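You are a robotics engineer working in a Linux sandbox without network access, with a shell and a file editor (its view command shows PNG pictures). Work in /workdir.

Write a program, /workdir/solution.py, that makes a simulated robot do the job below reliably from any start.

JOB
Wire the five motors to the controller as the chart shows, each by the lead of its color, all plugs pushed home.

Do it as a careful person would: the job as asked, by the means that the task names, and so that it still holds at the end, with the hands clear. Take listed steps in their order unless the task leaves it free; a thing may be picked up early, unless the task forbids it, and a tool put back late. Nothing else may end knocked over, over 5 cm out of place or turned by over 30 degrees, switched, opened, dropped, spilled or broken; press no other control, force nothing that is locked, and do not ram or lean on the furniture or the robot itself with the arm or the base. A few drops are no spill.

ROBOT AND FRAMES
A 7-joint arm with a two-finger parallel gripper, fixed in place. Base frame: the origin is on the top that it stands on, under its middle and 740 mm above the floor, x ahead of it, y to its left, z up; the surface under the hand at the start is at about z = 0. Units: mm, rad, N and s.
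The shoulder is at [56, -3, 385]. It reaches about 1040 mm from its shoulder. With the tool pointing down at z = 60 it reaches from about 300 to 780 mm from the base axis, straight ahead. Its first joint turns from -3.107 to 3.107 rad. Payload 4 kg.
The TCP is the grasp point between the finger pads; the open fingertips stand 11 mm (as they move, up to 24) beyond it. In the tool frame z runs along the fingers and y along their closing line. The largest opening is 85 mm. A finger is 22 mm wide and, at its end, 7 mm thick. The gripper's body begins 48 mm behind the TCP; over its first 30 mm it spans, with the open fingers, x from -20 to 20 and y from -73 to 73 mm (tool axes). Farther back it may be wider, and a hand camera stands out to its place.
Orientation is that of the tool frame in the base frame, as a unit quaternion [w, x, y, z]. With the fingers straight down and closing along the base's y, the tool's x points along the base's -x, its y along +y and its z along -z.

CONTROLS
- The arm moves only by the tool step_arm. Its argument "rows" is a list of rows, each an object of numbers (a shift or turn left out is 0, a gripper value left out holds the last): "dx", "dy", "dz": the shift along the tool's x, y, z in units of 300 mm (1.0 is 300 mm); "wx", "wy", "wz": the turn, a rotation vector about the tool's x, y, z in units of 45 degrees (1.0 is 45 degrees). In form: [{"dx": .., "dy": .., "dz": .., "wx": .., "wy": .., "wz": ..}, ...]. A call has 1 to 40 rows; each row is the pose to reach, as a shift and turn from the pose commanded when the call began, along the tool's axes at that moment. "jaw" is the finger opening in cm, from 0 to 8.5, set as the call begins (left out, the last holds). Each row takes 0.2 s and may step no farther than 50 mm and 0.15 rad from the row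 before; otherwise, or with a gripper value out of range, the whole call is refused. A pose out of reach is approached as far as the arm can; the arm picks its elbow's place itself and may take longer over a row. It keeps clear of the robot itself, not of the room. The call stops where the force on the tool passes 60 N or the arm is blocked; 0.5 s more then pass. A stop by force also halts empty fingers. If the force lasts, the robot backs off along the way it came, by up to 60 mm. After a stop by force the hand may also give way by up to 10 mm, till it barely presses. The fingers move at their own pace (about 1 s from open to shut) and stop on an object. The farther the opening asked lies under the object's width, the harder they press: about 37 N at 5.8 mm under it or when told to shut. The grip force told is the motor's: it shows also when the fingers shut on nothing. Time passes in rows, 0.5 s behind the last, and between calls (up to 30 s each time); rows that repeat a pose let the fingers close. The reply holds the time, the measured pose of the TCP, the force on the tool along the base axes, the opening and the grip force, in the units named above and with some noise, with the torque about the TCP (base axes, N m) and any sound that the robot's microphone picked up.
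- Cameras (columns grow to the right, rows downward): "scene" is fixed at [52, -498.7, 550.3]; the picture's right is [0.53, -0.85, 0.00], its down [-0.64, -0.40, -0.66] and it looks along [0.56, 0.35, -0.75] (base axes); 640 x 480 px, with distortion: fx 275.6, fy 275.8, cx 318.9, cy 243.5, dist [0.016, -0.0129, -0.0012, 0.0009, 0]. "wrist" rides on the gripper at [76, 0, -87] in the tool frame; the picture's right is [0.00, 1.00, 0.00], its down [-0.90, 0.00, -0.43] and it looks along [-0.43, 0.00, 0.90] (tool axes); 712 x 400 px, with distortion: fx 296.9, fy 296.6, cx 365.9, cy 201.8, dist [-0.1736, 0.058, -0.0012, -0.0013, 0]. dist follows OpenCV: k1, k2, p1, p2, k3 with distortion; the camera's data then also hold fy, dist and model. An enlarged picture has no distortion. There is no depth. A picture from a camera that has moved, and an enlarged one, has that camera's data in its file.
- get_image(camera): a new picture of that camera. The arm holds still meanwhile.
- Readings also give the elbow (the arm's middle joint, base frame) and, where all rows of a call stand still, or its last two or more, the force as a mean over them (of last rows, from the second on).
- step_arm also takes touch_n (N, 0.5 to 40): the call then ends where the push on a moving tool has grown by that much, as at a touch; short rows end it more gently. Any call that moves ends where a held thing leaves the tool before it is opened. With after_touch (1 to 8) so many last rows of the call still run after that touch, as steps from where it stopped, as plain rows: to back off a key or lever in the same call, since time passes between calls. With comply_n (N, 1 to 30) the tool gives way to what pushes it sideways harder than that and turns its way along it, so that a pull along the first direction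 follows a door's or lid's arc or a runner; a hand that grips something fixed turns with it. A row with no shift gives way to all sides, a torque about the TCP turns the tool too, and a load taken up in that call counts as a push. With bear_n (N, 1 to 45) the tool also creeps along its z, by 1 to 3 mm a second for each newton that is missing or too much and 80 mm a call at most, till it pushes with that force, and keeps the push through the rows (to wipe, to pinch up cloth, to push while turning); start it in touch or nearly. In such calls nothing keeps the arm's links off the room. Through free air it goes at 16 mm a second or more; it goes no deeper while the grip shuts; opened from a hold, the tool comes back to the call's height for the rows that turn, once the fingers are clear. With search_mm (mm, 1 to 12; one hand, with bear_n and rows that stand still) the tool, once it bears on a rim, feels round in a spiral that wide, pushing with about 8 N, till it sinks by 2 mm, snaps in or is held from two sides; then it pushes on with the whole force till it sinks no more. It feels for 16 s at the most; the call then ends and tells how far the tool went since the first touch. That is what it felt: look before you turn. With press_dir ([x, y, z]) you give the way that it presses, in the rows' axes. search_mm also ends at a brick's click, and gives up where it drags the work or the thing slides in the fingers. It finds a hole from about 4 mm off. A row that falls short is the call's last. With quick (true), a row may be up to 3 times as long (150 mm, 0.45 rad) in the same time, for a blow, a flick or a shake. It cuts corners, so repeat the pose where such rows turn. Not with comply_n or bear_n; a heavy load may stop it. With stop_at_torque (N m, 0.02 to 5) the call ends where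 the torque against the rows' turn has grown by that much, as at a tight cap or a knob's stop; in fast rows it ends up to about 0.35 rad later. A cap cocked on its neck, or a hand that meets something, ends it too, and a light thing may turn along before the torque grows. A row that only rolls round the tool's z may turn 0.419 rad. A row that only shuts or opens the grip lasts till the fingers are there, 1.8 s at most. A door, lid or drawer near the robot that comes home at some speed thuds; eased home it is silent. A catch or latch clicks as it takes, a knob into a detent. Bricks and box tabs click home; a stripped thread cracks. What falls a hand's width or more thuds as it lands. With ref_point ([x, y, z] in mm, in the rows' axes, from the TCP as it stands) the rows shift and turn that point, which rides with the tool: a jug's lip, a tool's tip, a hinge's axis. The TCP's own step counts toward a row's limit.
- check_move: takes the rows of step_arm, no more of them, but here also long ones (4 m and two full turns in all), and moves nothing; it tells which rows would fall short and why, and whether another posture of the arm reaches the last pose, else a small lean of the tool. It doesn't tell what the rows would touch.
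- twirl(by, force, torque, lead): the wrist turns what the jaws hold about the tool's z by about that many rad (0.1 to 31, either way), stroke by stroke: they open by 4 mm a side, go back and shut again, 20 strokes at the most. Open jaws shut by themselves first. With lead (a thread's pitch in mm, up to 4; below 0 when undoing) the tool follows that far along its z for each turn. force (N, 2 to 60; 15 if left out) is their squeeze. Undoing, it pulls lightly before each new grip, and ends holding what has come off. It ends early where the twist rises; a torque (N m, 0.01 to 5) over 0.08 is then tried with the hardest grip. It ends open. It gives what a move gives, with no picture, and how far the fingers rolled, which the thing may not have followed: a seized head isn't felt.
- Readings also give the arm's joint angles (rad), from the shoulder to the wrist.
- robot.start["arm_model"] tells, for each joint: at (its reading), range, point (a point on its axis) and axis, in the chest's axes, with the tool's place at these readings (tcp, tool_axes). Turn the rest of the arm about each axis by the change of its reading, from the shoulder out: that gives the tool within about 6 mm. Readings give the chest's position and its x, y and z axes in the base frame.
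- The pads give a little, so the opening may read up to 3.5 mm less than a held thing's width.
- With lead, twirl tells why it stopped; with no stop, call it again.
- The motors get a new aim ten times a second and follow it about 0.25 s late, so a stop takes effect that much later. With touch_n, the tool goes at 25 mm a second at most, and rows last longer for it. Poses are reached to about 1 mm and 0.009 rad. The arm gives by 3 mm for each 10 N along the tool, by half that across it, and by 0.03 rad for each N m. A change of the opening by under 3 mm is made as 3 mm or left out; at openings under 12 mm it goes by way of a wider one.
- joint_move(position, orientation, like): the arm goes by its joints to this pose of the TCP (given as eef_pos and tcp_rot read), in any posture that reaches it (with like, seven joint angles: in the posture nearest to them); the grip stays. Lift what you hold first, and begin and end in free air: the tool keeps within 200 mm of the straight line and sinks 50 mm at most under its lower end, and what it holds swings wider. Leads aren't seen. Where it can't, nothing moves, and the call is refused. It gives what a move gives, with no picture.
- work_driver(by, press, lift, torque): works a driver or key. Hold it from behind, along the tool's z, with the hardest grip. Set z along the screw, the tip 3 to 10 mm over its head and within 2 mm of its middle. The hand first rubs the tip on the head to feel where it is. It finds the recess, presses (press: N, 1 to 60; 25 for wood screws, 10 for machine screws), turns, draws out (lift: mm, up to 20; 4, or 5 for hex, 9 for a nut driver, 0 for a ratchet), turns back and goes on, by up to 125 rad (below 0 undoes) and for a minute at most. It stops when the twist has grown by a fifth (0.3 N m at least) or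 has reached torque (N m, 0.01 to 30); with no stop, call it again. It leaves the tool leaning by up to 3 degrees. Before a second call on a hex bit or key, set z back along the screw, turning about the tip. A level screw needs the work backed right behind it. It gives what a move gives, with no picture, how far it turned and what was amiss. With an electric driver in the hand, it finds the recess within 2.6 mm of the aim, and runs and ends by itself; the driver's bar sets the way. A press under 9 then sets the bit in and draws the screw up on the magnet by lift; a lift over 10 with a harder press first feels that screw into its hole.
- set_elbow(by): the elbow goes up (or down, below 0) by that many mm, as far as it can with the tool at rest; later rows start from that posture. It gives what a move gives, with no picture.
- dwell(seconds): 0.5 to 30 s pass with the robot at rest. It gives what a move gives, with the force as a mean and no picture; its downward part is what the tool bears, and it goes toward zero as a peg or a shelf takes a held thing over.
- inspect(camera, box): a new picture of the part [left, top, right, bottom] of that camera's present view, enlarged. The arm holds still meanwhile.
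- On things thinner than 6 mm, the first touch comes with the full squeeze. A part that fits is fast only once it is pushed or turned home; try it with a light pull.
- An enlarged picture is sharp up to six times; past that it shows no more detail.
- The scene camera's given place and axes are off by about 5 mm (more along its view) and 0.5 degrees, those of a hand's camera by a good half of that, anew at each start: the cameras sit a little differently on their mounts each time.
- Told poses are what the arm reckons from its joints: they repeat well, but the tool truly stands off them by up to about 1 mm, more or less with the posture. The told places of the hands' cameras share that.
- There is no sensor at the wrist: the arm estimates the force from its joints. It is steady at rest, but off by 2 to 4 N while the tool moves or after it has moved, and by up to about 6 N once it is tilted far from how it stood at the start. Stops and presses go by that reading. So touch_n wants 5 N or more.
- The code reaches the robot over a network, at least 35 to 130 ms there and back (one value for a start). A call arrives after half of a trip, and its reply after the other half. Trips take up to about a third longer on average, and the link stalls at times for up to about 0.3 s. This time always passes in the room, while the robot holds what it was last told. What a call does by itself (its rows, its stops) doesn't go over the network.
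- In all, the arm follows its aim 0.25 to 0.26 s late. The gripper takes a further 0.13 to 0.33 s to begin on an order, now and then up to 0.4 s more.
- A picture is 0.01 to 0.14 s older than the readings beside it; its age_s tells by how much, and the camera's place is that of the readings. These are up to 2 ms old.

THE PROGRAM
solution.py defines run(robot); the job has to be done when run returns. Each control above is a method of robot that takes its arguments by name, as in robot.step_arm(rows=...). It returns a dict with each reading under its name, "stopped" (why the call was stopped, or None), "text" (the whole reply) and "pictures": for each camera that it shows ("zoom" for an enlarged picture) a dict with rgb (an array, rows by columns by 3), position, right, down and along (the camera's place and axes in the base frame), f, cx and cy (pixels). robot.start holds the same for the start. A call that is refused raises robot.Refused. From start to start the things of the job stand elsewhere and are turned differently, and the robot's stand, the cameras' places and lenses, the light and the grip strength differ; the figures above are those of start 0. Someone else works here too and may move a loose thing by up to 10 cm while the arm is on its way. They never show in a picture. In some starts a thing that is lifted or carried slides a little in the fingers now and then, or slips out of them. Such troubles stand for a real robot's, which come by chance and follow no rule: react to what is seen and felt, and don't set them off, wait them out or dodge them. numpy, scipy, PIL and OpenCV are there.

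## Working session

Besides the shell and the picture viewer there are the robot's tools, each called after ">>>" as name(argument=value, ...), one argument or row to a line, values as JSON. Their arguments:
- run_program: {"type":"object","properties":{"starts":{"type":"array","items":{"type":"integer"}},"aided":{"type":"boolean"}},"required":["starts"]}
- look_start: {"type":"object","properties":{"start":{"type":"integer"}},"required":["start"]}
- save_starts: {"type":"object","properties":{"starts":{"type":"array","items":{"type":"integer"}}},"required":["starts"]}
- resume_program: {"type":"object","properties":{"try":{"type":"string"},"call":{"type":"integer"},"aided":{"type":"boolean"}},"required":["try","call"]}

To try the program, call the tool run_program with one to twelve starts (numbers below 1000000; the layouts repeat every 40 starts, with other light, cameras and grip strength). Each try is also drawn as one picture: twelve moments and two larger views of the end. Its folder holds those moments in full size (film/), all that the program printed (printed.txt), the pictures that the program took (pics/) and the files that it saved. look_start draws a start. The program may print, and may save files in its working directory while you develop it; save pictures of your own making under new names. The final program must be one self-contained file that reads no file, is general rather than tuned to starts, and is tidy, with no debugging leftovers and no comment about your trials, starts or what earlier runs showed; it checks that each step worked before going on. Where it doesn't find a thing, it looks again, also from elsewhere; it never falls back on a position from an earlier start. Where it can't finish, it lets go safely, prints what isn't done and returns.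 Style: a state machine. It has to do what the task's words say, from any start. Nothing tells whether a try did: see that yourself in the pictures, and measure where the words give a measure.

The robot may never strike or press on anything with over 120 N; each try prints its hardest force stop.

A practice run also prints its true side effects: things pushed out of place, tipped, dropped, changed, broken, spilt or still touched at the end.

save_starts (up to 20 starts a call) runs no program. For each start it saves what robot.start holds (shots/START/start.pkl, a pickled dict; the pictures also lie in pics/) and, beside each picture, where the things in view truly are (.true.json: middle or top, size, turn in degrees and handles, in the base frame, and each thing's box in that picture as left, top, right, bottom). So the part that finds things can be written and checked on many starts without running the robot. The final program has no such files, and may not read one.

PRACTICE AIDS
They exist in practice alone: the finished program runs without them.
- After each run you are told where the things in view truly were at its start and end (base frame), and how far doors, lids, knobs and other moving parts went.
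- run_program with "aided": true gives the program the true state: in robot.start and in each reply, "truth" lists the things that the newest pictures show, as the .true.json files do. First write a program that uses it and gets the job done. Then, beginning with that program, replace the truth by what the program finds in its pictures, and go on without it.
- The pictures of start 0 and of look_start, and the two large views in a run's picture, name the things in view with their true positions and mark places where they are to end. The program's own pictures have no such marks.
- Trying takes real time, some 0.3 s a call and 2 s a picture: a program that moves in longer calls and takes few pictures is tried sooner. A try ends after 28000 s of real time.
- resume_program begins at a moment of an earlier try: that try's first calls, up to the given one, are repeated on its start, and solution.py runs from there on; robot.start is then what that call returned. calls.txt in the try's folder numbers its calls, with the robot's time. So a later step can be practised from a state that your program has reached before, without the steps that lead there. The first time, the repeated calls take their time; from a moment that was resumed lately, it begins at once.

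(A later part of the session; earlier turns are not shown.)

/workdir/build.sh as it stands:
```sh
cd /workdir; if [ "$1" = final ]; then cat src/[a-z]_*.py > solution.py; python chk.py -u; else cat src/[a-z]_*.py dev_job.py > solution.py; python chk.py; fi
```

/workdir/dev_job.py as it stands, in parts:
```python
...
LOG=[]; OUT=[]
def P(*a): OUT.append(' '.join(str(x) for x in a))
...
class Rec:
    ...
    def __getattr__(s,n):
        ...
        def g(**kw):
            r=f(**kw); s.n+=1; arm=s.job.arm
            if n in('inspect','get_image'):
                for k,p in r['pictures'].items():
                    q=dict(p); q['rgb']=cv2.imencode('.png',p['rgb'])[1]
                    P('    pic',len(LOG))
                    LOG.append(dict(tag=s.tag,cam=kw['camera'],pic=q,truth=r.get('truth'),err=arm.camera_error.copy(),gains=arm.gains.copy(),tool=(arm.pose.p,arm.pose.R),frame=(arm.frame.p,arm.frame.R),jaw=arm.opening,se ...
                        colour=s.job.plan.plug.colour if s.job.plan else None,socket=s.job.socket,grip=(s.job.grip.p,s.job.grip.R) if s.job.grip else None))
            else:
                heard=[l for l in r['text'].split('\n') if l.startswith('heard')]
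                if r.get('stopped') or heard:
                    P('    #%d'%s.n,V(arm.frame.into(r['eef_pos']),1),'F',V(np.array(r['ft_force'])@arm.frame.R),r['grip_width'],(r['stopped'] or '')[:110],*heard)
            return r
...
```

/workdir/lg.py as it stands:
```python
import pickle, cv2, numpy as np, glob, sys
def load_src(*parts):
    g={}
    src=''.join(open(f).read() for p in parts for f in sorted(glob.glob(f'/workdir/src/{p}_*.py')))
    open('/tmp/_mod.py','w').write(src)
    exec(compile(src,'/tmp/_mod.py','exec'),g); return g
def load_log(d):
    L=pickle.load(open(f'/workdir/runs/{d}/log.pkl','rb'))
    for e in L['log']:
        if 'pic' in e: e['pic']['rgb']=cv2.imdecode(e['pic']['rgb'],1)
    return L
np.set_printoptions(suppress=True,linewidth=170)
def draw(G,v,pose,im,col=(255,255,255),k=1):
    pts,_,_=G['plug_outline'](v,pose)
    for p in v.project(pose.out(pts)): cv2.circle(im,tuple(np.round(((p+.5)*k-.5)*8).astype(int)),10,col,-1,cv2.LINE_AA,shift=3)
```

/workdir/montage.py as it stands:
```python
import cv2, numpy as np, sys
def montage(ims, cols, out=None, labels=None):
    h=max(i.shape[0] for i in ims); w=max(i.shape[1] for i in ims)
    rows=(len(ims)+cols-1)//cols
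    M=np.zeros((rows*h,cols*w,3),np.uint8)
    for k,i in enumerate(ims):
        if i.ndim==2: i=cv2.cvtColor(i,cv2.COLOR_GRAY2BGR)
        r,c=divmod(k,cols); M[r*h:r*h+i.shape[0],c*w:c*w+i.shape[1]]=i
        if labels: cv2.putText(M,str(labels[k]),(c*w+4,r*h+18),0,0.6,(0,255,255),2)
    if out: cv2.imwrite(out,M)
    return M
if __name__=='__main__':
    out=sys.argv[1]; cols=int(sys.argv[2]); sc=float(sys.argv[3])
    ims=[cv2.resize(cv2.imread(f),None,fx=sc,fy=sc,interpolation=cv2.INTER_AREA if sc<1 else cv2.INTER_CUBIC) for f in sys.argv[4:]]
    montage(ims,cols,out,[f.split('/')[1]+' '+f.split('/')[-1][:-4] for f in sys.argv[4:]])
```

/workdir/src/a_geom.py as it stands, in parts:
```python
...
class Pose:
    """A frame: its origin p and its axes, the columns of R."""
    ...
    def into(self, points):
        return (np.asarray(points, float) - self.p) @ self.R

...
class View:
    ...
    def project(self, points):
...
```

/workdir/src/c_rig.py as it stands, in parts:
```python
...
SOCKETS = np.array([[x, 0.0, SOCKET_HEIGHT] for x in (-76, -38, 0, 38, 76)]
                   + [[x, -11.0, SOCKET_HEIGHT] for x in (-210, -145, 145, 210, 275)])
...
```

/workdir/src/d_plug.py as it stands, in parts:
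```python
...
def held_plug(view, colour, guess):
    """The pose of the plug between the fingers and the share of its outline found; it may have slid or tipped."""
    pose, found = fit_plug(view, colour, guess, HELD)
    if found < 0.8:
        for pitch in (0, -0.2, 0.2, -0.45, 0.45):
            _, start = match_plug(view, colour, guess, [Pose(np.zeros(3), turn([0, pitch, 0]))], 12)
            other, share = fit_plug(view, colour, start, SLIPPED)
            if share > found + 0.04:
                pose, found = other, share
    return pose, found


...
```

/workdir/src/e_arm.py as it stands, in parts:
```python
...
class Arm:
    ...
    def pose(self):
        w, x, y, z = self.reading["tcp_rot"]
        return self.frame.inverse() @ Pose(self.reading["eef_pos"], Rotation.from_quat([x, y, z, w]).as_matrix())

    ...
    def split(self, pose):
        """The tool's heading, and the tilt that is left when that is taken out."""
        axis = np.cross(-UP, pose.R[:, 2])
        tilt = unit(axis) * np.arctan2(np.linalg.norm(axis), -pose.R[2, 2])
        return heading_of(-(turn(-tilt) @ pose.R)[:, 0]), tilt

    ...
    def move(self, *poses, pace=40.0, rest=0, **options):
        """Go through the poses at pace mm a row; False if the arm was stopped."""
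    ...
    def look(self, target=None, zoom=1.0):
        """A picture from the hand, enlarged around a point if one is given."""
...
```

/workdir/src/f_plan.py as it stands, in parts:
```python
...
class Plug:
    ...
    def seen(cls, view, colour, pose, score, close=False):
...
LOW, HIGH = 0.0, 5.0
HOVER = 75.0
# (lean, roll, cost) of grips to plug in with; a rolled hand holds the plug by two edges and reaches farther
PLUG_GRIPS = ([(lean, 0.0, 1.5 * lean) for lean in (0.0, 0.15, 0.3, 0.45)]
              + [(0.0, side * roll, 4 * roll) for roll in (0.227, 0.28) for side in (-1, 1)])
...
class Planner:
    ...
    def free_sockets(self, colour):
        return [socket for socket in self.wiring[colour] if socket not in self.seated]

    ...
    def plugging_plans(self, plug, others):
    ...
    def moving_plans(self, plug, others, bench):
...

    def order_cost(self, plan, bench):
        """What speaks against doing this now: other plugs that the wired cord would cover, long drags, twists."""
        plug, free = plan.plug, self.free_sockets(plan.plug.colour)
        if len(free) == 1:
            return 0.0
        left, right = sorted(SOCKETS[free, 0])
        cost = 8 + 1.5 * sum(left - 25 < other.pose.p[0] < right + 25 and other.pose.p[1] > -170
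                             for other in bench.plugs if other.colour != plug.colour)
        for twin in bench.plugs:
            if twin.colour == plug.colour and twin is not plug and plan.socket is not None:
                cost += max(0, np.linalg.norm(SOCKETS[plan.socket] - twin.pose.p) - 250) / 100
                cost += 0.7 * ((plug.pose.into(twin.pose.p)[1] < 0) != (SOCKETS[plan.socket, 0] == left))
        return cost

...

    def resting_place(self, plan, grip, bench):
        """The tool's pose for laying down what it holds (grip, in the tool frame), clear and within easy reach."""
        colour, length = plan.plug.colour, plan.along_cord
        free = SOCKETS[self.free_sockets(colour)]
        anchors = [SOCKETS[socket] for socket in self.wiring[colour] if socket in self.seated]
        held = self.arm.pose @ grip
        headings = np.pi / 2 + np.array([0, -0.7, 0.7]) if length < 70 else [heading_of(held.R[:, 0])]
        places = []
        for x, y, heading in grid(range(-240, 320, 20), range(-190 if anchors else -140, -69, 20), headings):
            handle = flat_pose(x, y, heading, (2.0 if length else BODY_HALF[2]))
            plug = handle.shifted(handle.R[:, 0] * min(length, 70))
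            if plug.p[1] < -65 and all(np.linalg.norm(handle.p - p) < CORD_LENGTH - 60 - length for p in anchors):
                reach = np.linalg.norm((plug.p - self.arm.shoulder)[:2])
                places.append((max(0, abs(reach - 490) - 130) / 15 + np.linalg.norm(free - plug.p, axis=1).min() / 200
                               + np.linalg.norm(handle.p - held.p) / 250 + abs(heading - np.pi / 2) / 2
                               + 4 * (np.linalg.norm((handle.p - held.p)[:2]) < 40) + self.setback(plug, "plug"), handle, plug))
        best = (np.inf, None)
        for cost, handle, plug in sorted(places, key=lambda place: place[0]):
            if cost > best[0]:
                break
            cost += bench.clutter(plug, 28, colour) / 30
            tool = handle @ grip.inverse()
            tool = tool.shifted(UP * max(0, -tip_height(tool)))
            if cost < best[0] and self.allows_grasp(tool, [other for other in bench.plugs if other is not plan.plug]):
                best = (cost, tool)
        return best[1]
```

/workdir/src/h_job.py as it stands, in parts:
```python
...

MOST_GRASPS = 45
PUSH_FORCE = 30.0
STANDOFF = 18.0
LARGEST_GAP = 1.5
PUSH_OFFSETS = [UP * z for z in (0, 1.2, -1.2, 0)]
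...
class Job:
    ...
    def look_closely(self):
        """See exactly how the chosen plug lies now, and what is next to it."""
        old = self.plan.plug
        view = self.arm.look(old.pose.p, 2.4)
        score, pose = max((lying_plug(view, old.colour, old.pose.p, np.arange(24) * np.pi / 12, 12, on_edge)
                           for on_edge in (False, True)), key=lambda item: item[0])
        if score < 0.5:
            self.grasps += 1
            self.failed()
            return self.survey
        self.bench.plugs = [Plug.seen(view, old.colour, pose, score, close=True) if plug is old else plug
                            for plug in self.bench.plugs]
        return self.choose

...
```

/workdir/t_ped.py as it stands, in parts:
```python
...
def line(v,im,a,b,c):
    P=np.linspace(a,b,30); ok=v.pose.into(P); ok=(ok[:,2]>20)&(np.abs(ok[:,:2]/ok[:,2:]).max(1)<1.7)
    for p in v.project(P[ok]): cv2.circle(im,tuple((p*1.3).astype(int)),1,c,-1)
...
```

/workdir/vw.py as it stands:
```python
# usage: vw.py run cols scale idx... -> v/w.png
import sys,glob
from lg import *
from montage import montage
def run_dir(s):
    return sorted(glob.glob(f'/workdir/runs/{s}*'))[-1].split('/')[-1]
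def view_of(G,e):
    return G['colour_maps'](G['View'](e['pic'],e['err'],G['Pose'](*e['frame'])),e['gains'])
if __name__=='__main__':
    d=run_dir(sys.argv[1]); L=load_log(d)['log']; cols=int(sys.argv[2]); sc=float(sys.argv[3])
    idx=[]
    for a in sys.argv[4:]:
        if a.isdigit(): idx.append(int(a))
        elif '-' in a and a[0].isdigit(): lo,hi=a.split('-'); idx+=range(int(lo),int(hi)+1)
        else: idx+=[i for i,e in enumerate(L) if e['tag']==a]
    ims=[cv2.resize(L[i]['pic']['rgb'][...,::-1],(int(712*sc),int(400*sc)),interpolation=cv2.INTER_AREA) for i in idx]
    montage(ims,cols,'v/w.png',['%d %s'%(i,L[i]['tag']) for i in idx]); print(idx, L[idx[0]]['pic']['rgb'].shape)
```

View /workdir/v/w.png

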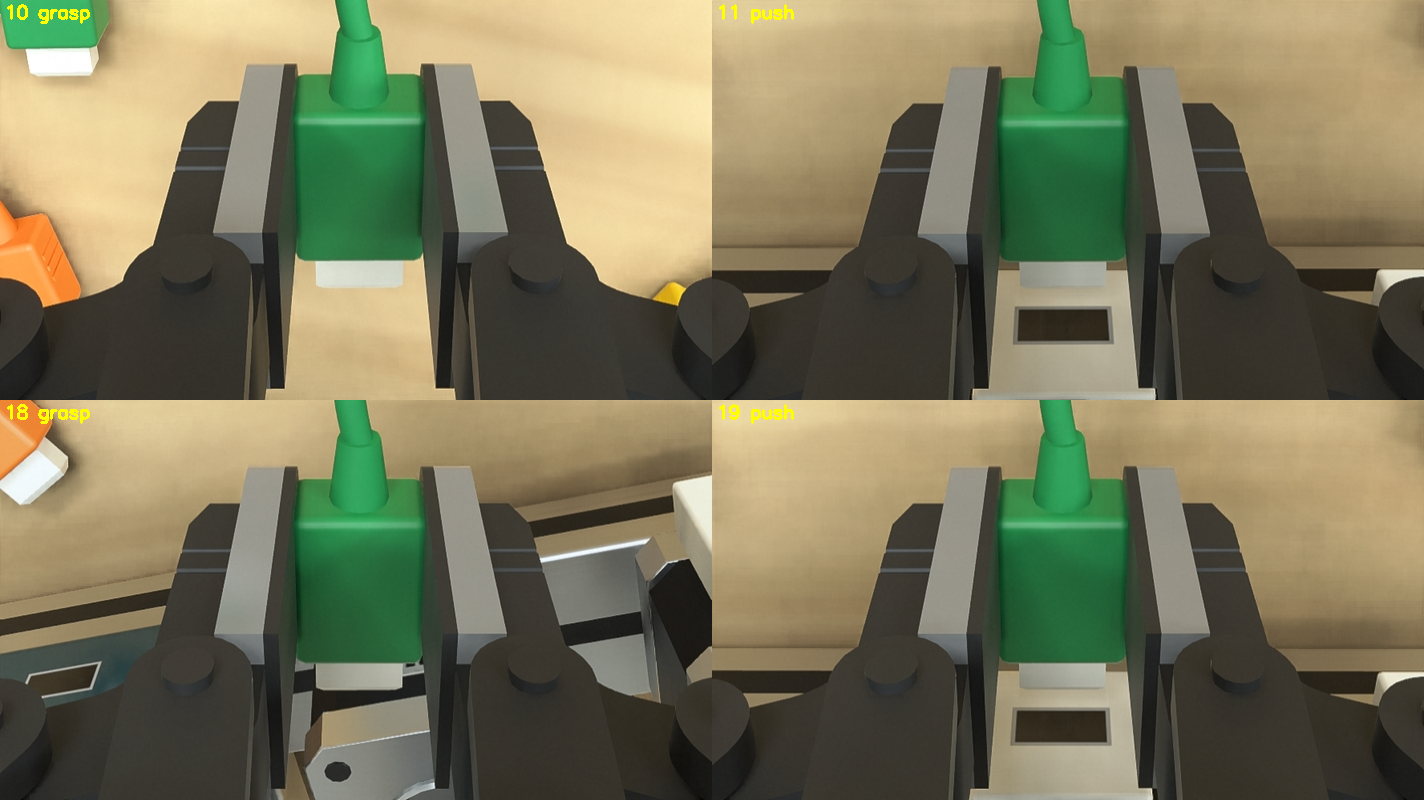

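```bash
cd /workdir && python vw.py 011 3 0.66 look_closely
```

```text
[9, 17, 24, 31, 39, 46, 53, 65, 72, 79, 86, 90, 94, 101, 108, 112, 119, 123, 130, 134, 138, 142, 146, 150, 154, 161] (398, 712, 3)
```

View /workdir/v/w.png

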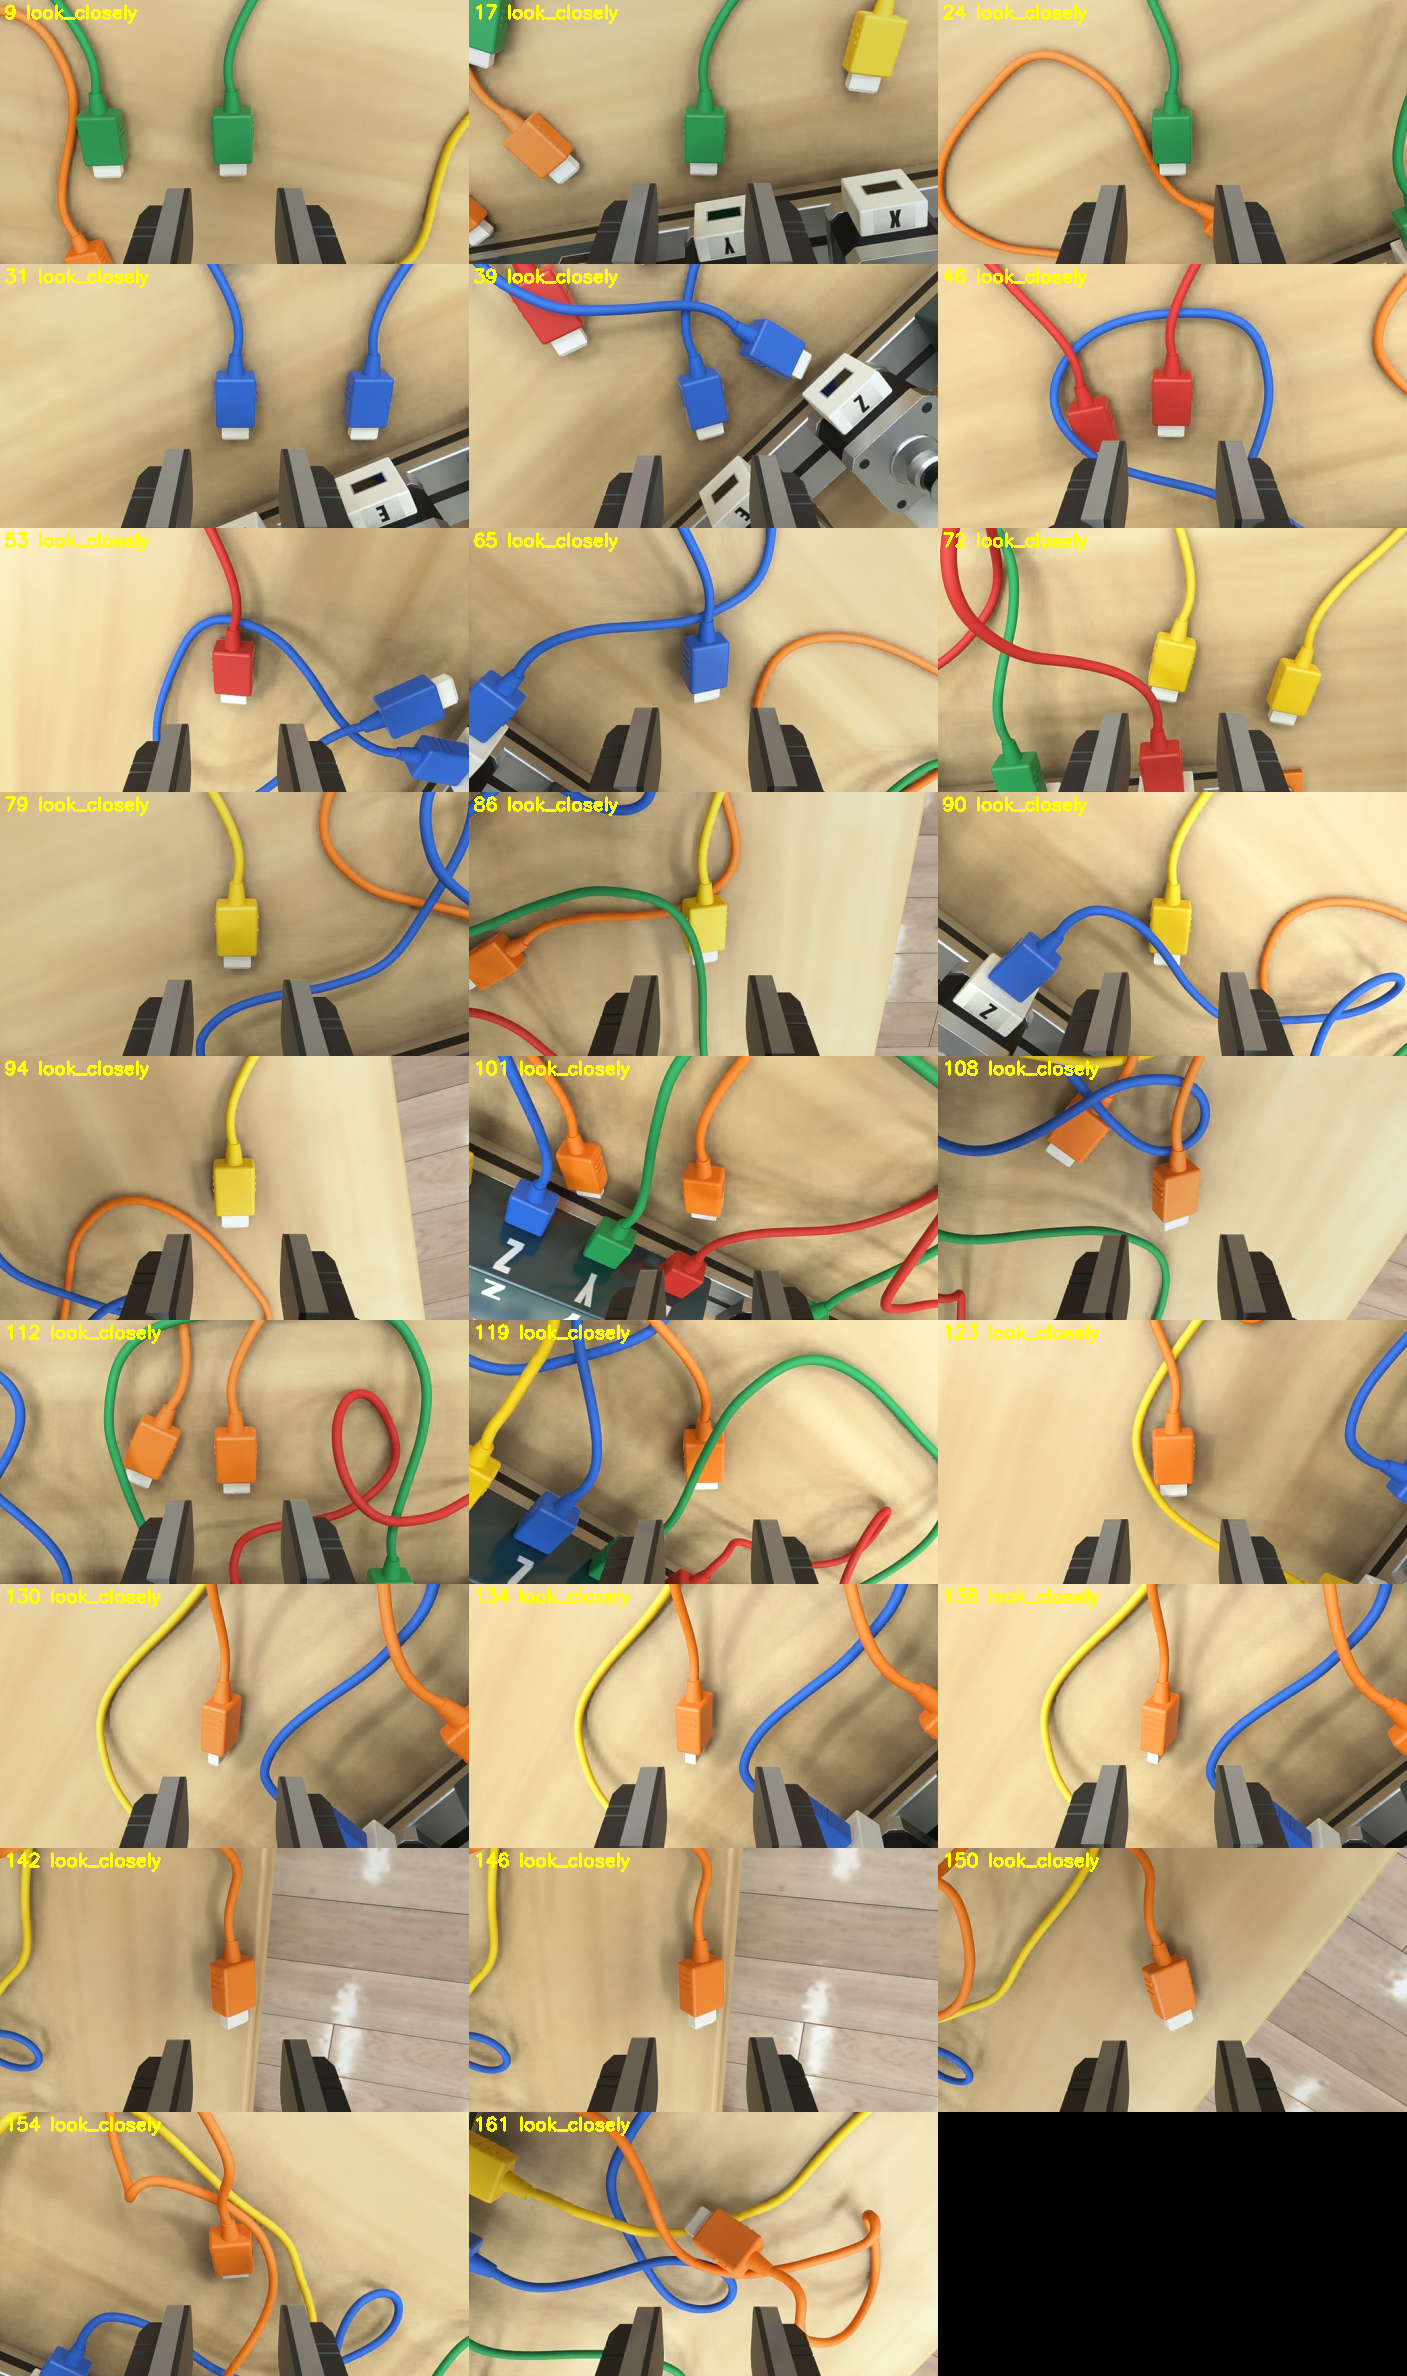

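```bash
cd /workdir && python - <<'EOF'
import pickle,json,glob,numpy as np,cv2
from montage import montage
R=pickle.load(open('rigs.pkl','rb'))
print(type(R), R[0])
f=glob.glob('shots/0/pics/*scene.true.json')[0]; T=json.load(open(f)); print(json.dumps(T)[:700])
EOF
```

```text
<class 'dict'> [ 348.68553386 -329.40556912    5.50042727]
{"time_s": 0.0, "things": [{"name": "red motor lead", "centre": [297.0, -508.0, 3.0], "corners": [[372.0, -514.0, 6.0], [353.0, -457.0, 6.0], [249.0, -472.0, 2.0], [280.0, -566.0, 2.0]], "top_z": 6.0, "box": [363, 314, 426, 380]}, {"name": "red plug", "centre": [371.0, -451.0, 6.0], "size": [18.0, 12.0, 41.0], "yaw": -71.0, "tilt": 90, "foot_top_z": [0.0, 12.0], "box": [378, 298, 388, 315]}, {"name": "red plug", "centre": [391.0, -507.0, 6.0], "size": [18.0, 12.0, 41.0], "yaw": -71.0, "tilt": 90, "foot_top_z": [0.0, 12.0], "box": [407, 303, 417, 321]}, {"name": "green motor lead", "centre": [193.0, -339.0, 9.0], "corners": [[212.0, -393.0, 14.0], [250.0, -281.0, 6.0], [194.0, -259.0, 6.0], [
```

```bash
cd /workdir && cat > t_lay.py <<'EOF'
import pickle,json,glob,numpy as np,cv2
from montage import montage
R=pickle.load(open('rigs.pkl','rb'))
COL=dict(red=(40,40,220),green=(60,170,40),blue=(220,90,30),yellow=(0,210,230),orange=(0,130,255))
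ims=[]
for s in range(40):
    x,y,a=R[s]; c,sn=np.cos(a),np.sin(a)
    to=lambda p:np.array([c*(p[0]-x)+sn*(p[1]-y),-sn*(p[0]-x)+c*(p[1]-y)])
    px=lambda q:(int((q[0]+420)*.4),int((40-q[1])*.4))
    im=np.full((125,350,3),235,np.uint8); seen=set()
    for u in(-76,-38,0,38,76,-210,-145,145,210,275): cv2.circle(im,px((u,0)),3,(0,0,0),-1)
    cv2.line(im,px((-420,-250)),px((450,-250)),(0,0,0),1)
    for f in glob.glob(f'shots/{s}/pics/*.true.json'):
        for t in json.load(open(f))['things']:
            k=t['name'].split()[0]
            if k not in COL or tuple(t['centre']) in seen: continue
            seen.add(tuple(t['centre']))
            if 'plug' in t['name']:
                q=to(t['centre']); h=np.radians(t['yaw'])+np.pi/2-a; d=np.array([np.cos(h),np.sin(h)])*14
                cv2.line(im,px(q-d),px(q+d),COL[k],5)
            else: cv2.polylines(im,[np.array([px(to(p)) for p in t['corners']])],True,COL[k],1)
    cv2.putText(im,str(s),(2,120),0,.5,(0,0,0),1); cv2.rectangle(im,(0,0),(349,124),(0,0,0),1)
    ims.append(im)
montage(ims,4,'v/w.png')
EOF
python t_lay.py
```

```text
(no output)
```

View /workdir/v/w.png

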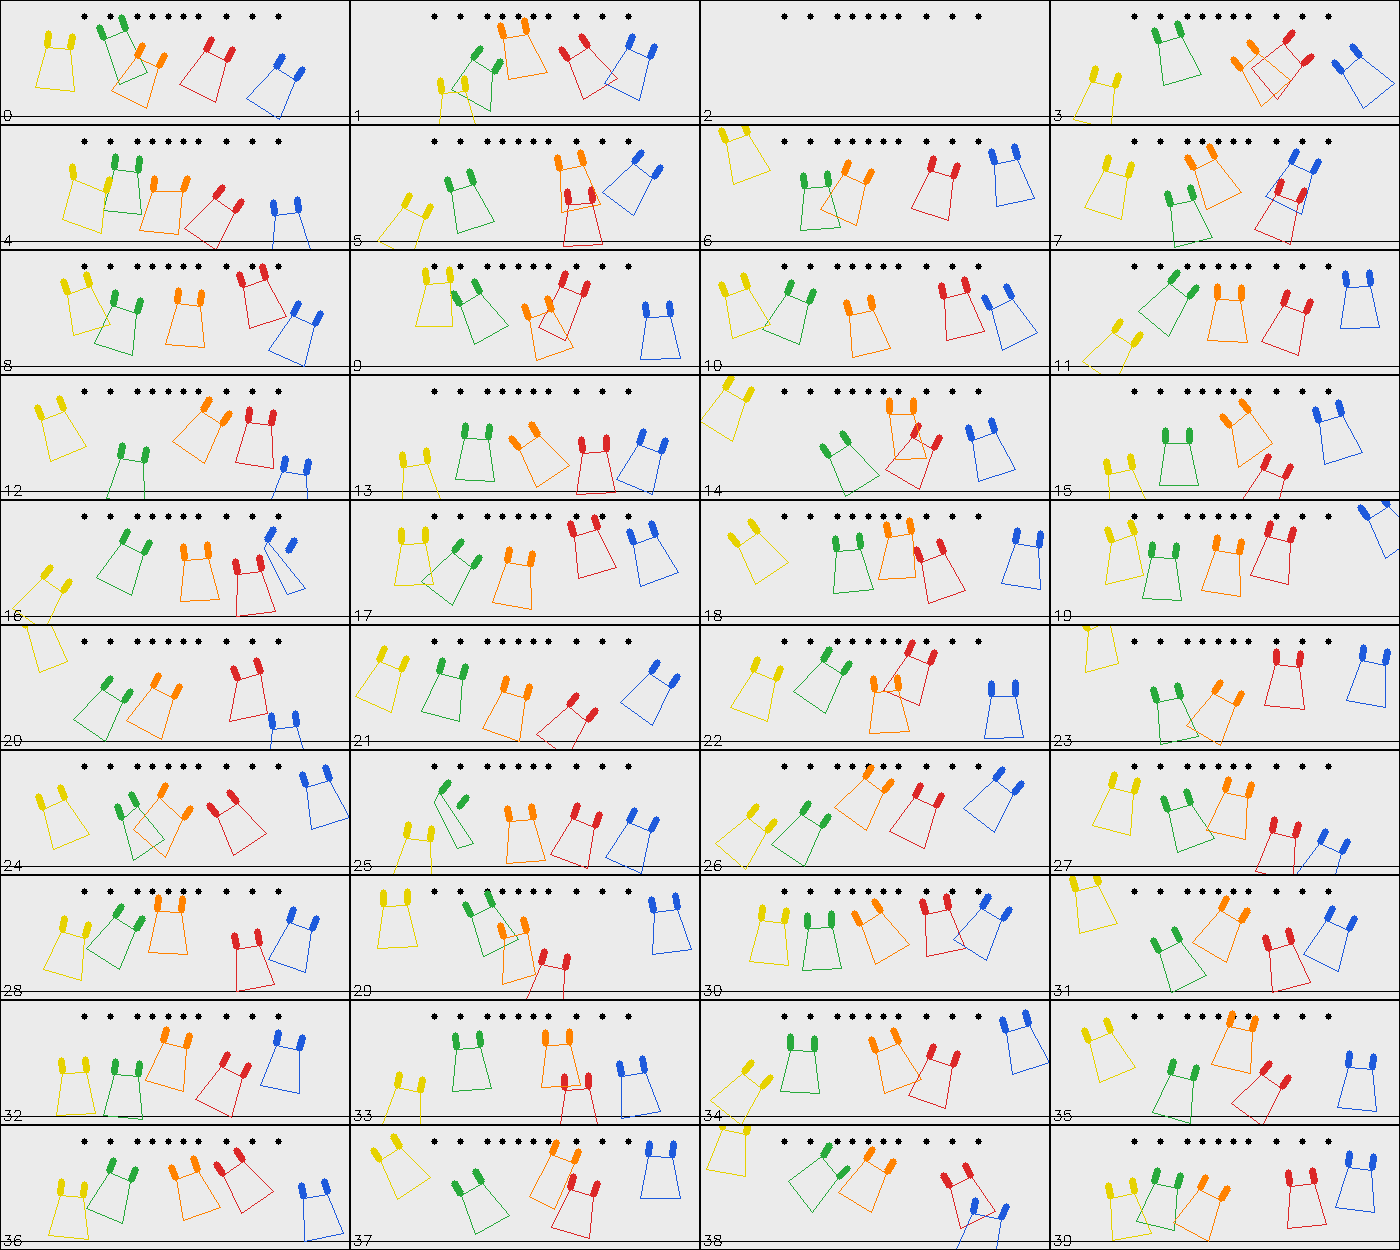

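```bash
cd /workdir && cat > t_u.py <<'EOF'
from vw import *
G=load_src('a','b','c'); L=load_log(run_dir('011'))['log']
ims=[]
for i in (127,128,129):
    e=L[i]; v=view_of(G,e); im=cv2.resize(v.rgb[...,::-1],None,fx=1.5,fy=1.5)
    for a,b in ((6,1),(3,8)):
        A,B=G['SOCKETS'][a],G['SOCKETS'][b]
        t=np.linspace(0,np.pi,25); half=abs(B[0]-A[0])/2
        depth=np.sqrt(max(2*(340/np.pi)**2-half**2,0))
        pts=np.c_[(A[0]+B[0])/2+half*np.cos(t),-37-depth*np.sin(t),34-28*np.sin(t)**2]
        for p in v.project(pts): cv2.circle(im,tuple((p*1.5).astype(int)),2,(255,255,255),-1)
    ims.append(im[:420])
montage(ims,1,'v/w.png')
EOF
python t_u.py
```

```text
(no output)
```

View /workdir/v/w.png

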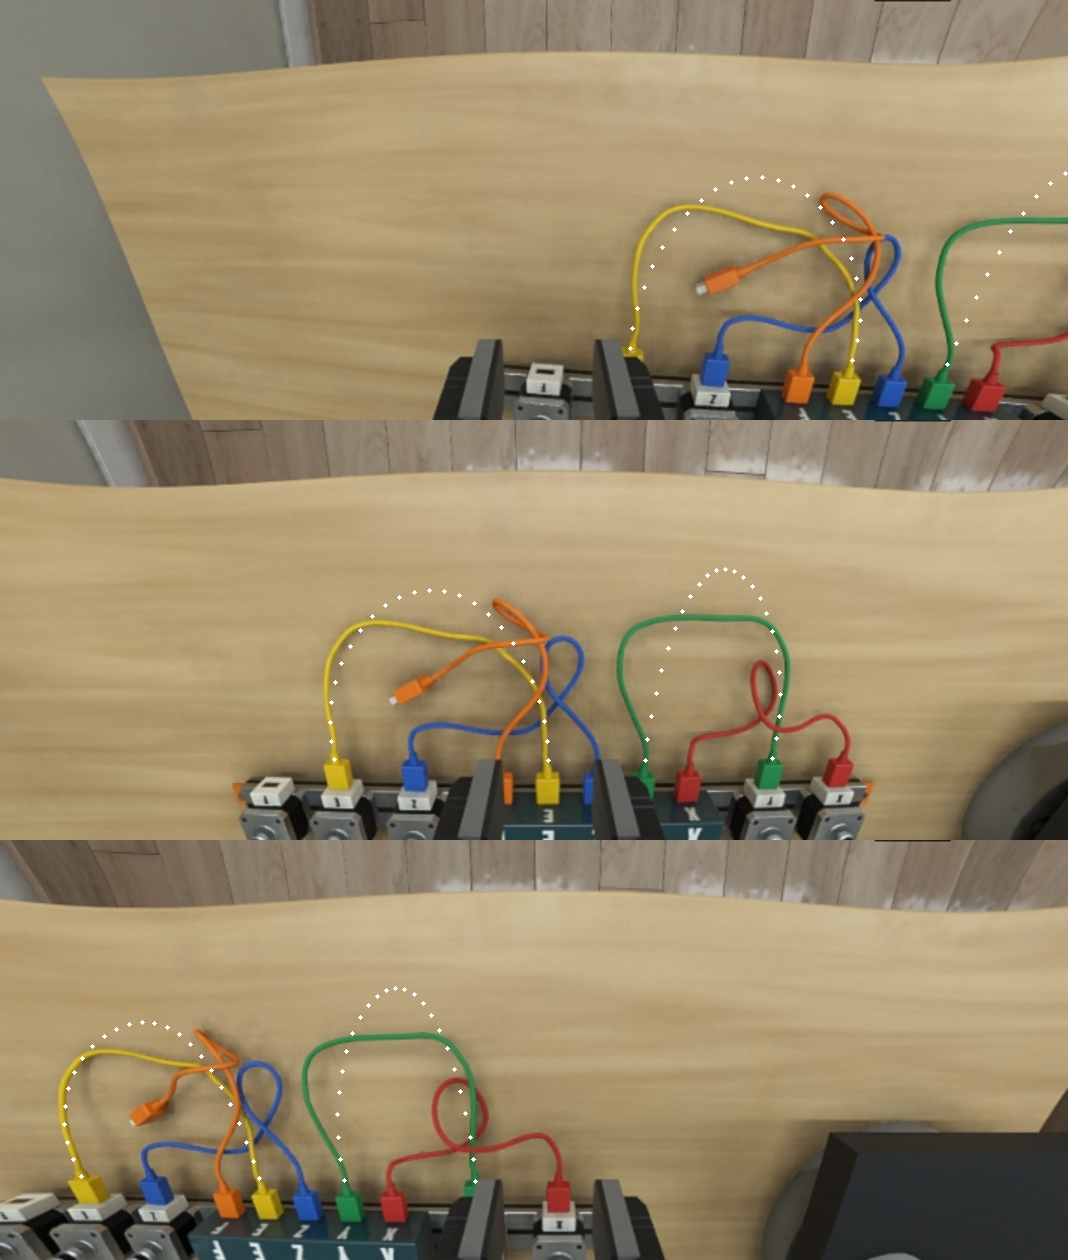

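```bash
cd /workdir && python - <<'EOF'
import re
def sub(f,a,b):
    s=open(f).read(); assert s.count(a)==1,(f,a,s.count(a)); open(f,'w').write(s.replace(a,b))
sub('src/d_plug.py','''    if found < 0.8:
        for pitch in (0, -0.2, 0.2, -0.45, 0.45):''','''    if found < 0.68:
        for pitch in (0, -0.2, 0.2):''')
sub('src/d_plug.py','share > found + 0.04','share > found + 0.08')
s=open('src/f_plan.py').read()
a=s.index('    def order_cost'); b=s.index('    def resting_place')
s=s[:a]+'''    def covering(self, colour, plug):
        """How likely the lead's cord, once it is wired, hangs over this plug."""
        left, right = sorted(SOCKETS[list(self.wiring[colour]), 0])
        x, y = plug.pose.p[:2]
        legs = np.hypot(min(abs(x - left), abs(x - right)), max(0, -WIRED_DEPTH - y))
        bottom = np.hypot(max(left - x, x - right, 0), y + WIRED_DEPTH)
        return np.exp(-(min(legs, bottom) / 28) ** 2)

    def order_costs(self, bench):
        """For each lead, what speaks against wiring it next; a lead that is begun comes first."""
        untouched = [colour for colour in self.wiring if len(self.free_sockets(colour)) == 2]
        covers = {(first, later): sum(self.covering(first, plug) for plug in bench.plugs if plug.colour == later)
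                  for first, later in itertools.permutations(untouched, 2)}
        costs = {colour: np.inf if colour in untouched else 0.0 for colour in self.wiring}
        for order in itertools.permutations(untouched) if untouched else ():
            cost = 8 + 1.5 * sum(covers[pair] for pair in itertools.combinations(order, 2))
            costs[order[0]] = min(cost, costs[order[0]])
        return costs

    def tangle_cost(self, plan, bench):
        """A lead keeps its shape if its left plug goes to the left socket and isn't carried past the other plug."""
        plug, free = plan.plug, self.free_sockets(plan.plug.colour)
        twins = [twin for twin in bench.plugs if twin.colour == plug.colour and twin is not plug]
        if len(free) == 1 or not twins:
            return 2.0 * (len(free) == 2)
        side = np.sign(plug.pose.into(twins[0].pose.p)[1] - twins[0].pose.into(plug.pose.p)[1])
        own = max(free, key=lambda socket: side * SOCKETS[socket, 0])
        passing = max(0, 40 + side * (twins[0].pose.p[0] - SOCKETS[own, 0])) / 25
        return min(passing, 1.0) if plan.socket is None else min(passing, 7.0) if plan.socket == own else 7.0

    def choose(self, bench):
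        """The cheapest next move, or None."""
        order = self.order_costs(bench)

        def cheapest(plans):
            return min(((plan.cost + order[plan.plug.colour] + self.tangle_cost(plan, bench), plan) for plan in plans),
                       key=lambda item: item[0], default=(np.inf, None))

        def others(plug):
            return [other for other in bench.plugs if other is not plug and np.linalg.norm(other.pose.p - plug.pose.p) < 300]

        cost, plan = cheapest(plan for plug in bench.plugs for plan in self.plugging_plans(plug, others(plug)))
        for plug in bench.plugs:
            if order[plug.colour] + 5 < cost:
                cost, plan = min((cost, plan), cheapest(self.moving_plans(plug, others(plug), bench)), key=lambda item: item[0])
        return plan

'''+s[b:]
s=s.replace('HOVER = 75.0\n','HOVER = 75.0\nWIRED_DEPTH = 140.0\n')
open('src/f_plan.py','w').write(s)
sub('src/h_job.py','LARGEST_GAP = 1.5','LARGEST_GAP = 2.8')
sub('src/h_job.py','MOST_GRASPS = 45','MOST_GRASPS = 16')
sub('src/h_job.py','''        view = self.arm.look(old.pose.p, 2.4)
''','''        view = self.arm.look(old.pose.p, 2.4)
        here = self.arm.pose
        for side in (-1, 1):
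            self.arm.move(here @ Pose([-60, 65 * side, -10], np.eye(3)), rest=1)
            self.arm.look(old.pose.p, 2.4)
''')
sub('dev_job.py',"(r['stopped'] or '')[:110]","(r['stopped'] or '').replace('the force on the tool changed by as much as was asked; the commanded pose now lies on the','T#').split('#')[0].replace('stopped in row ','r')[:90]")
sub('dev_job.py',"P('    pic',len(LOG))","OUT[max(i for i,l in enumerate(OUT) if l[0]!=' ')]+=' p%d'%len(LOG)")
EOF
sh build.sh
```

```text
ok 1330 lines
```

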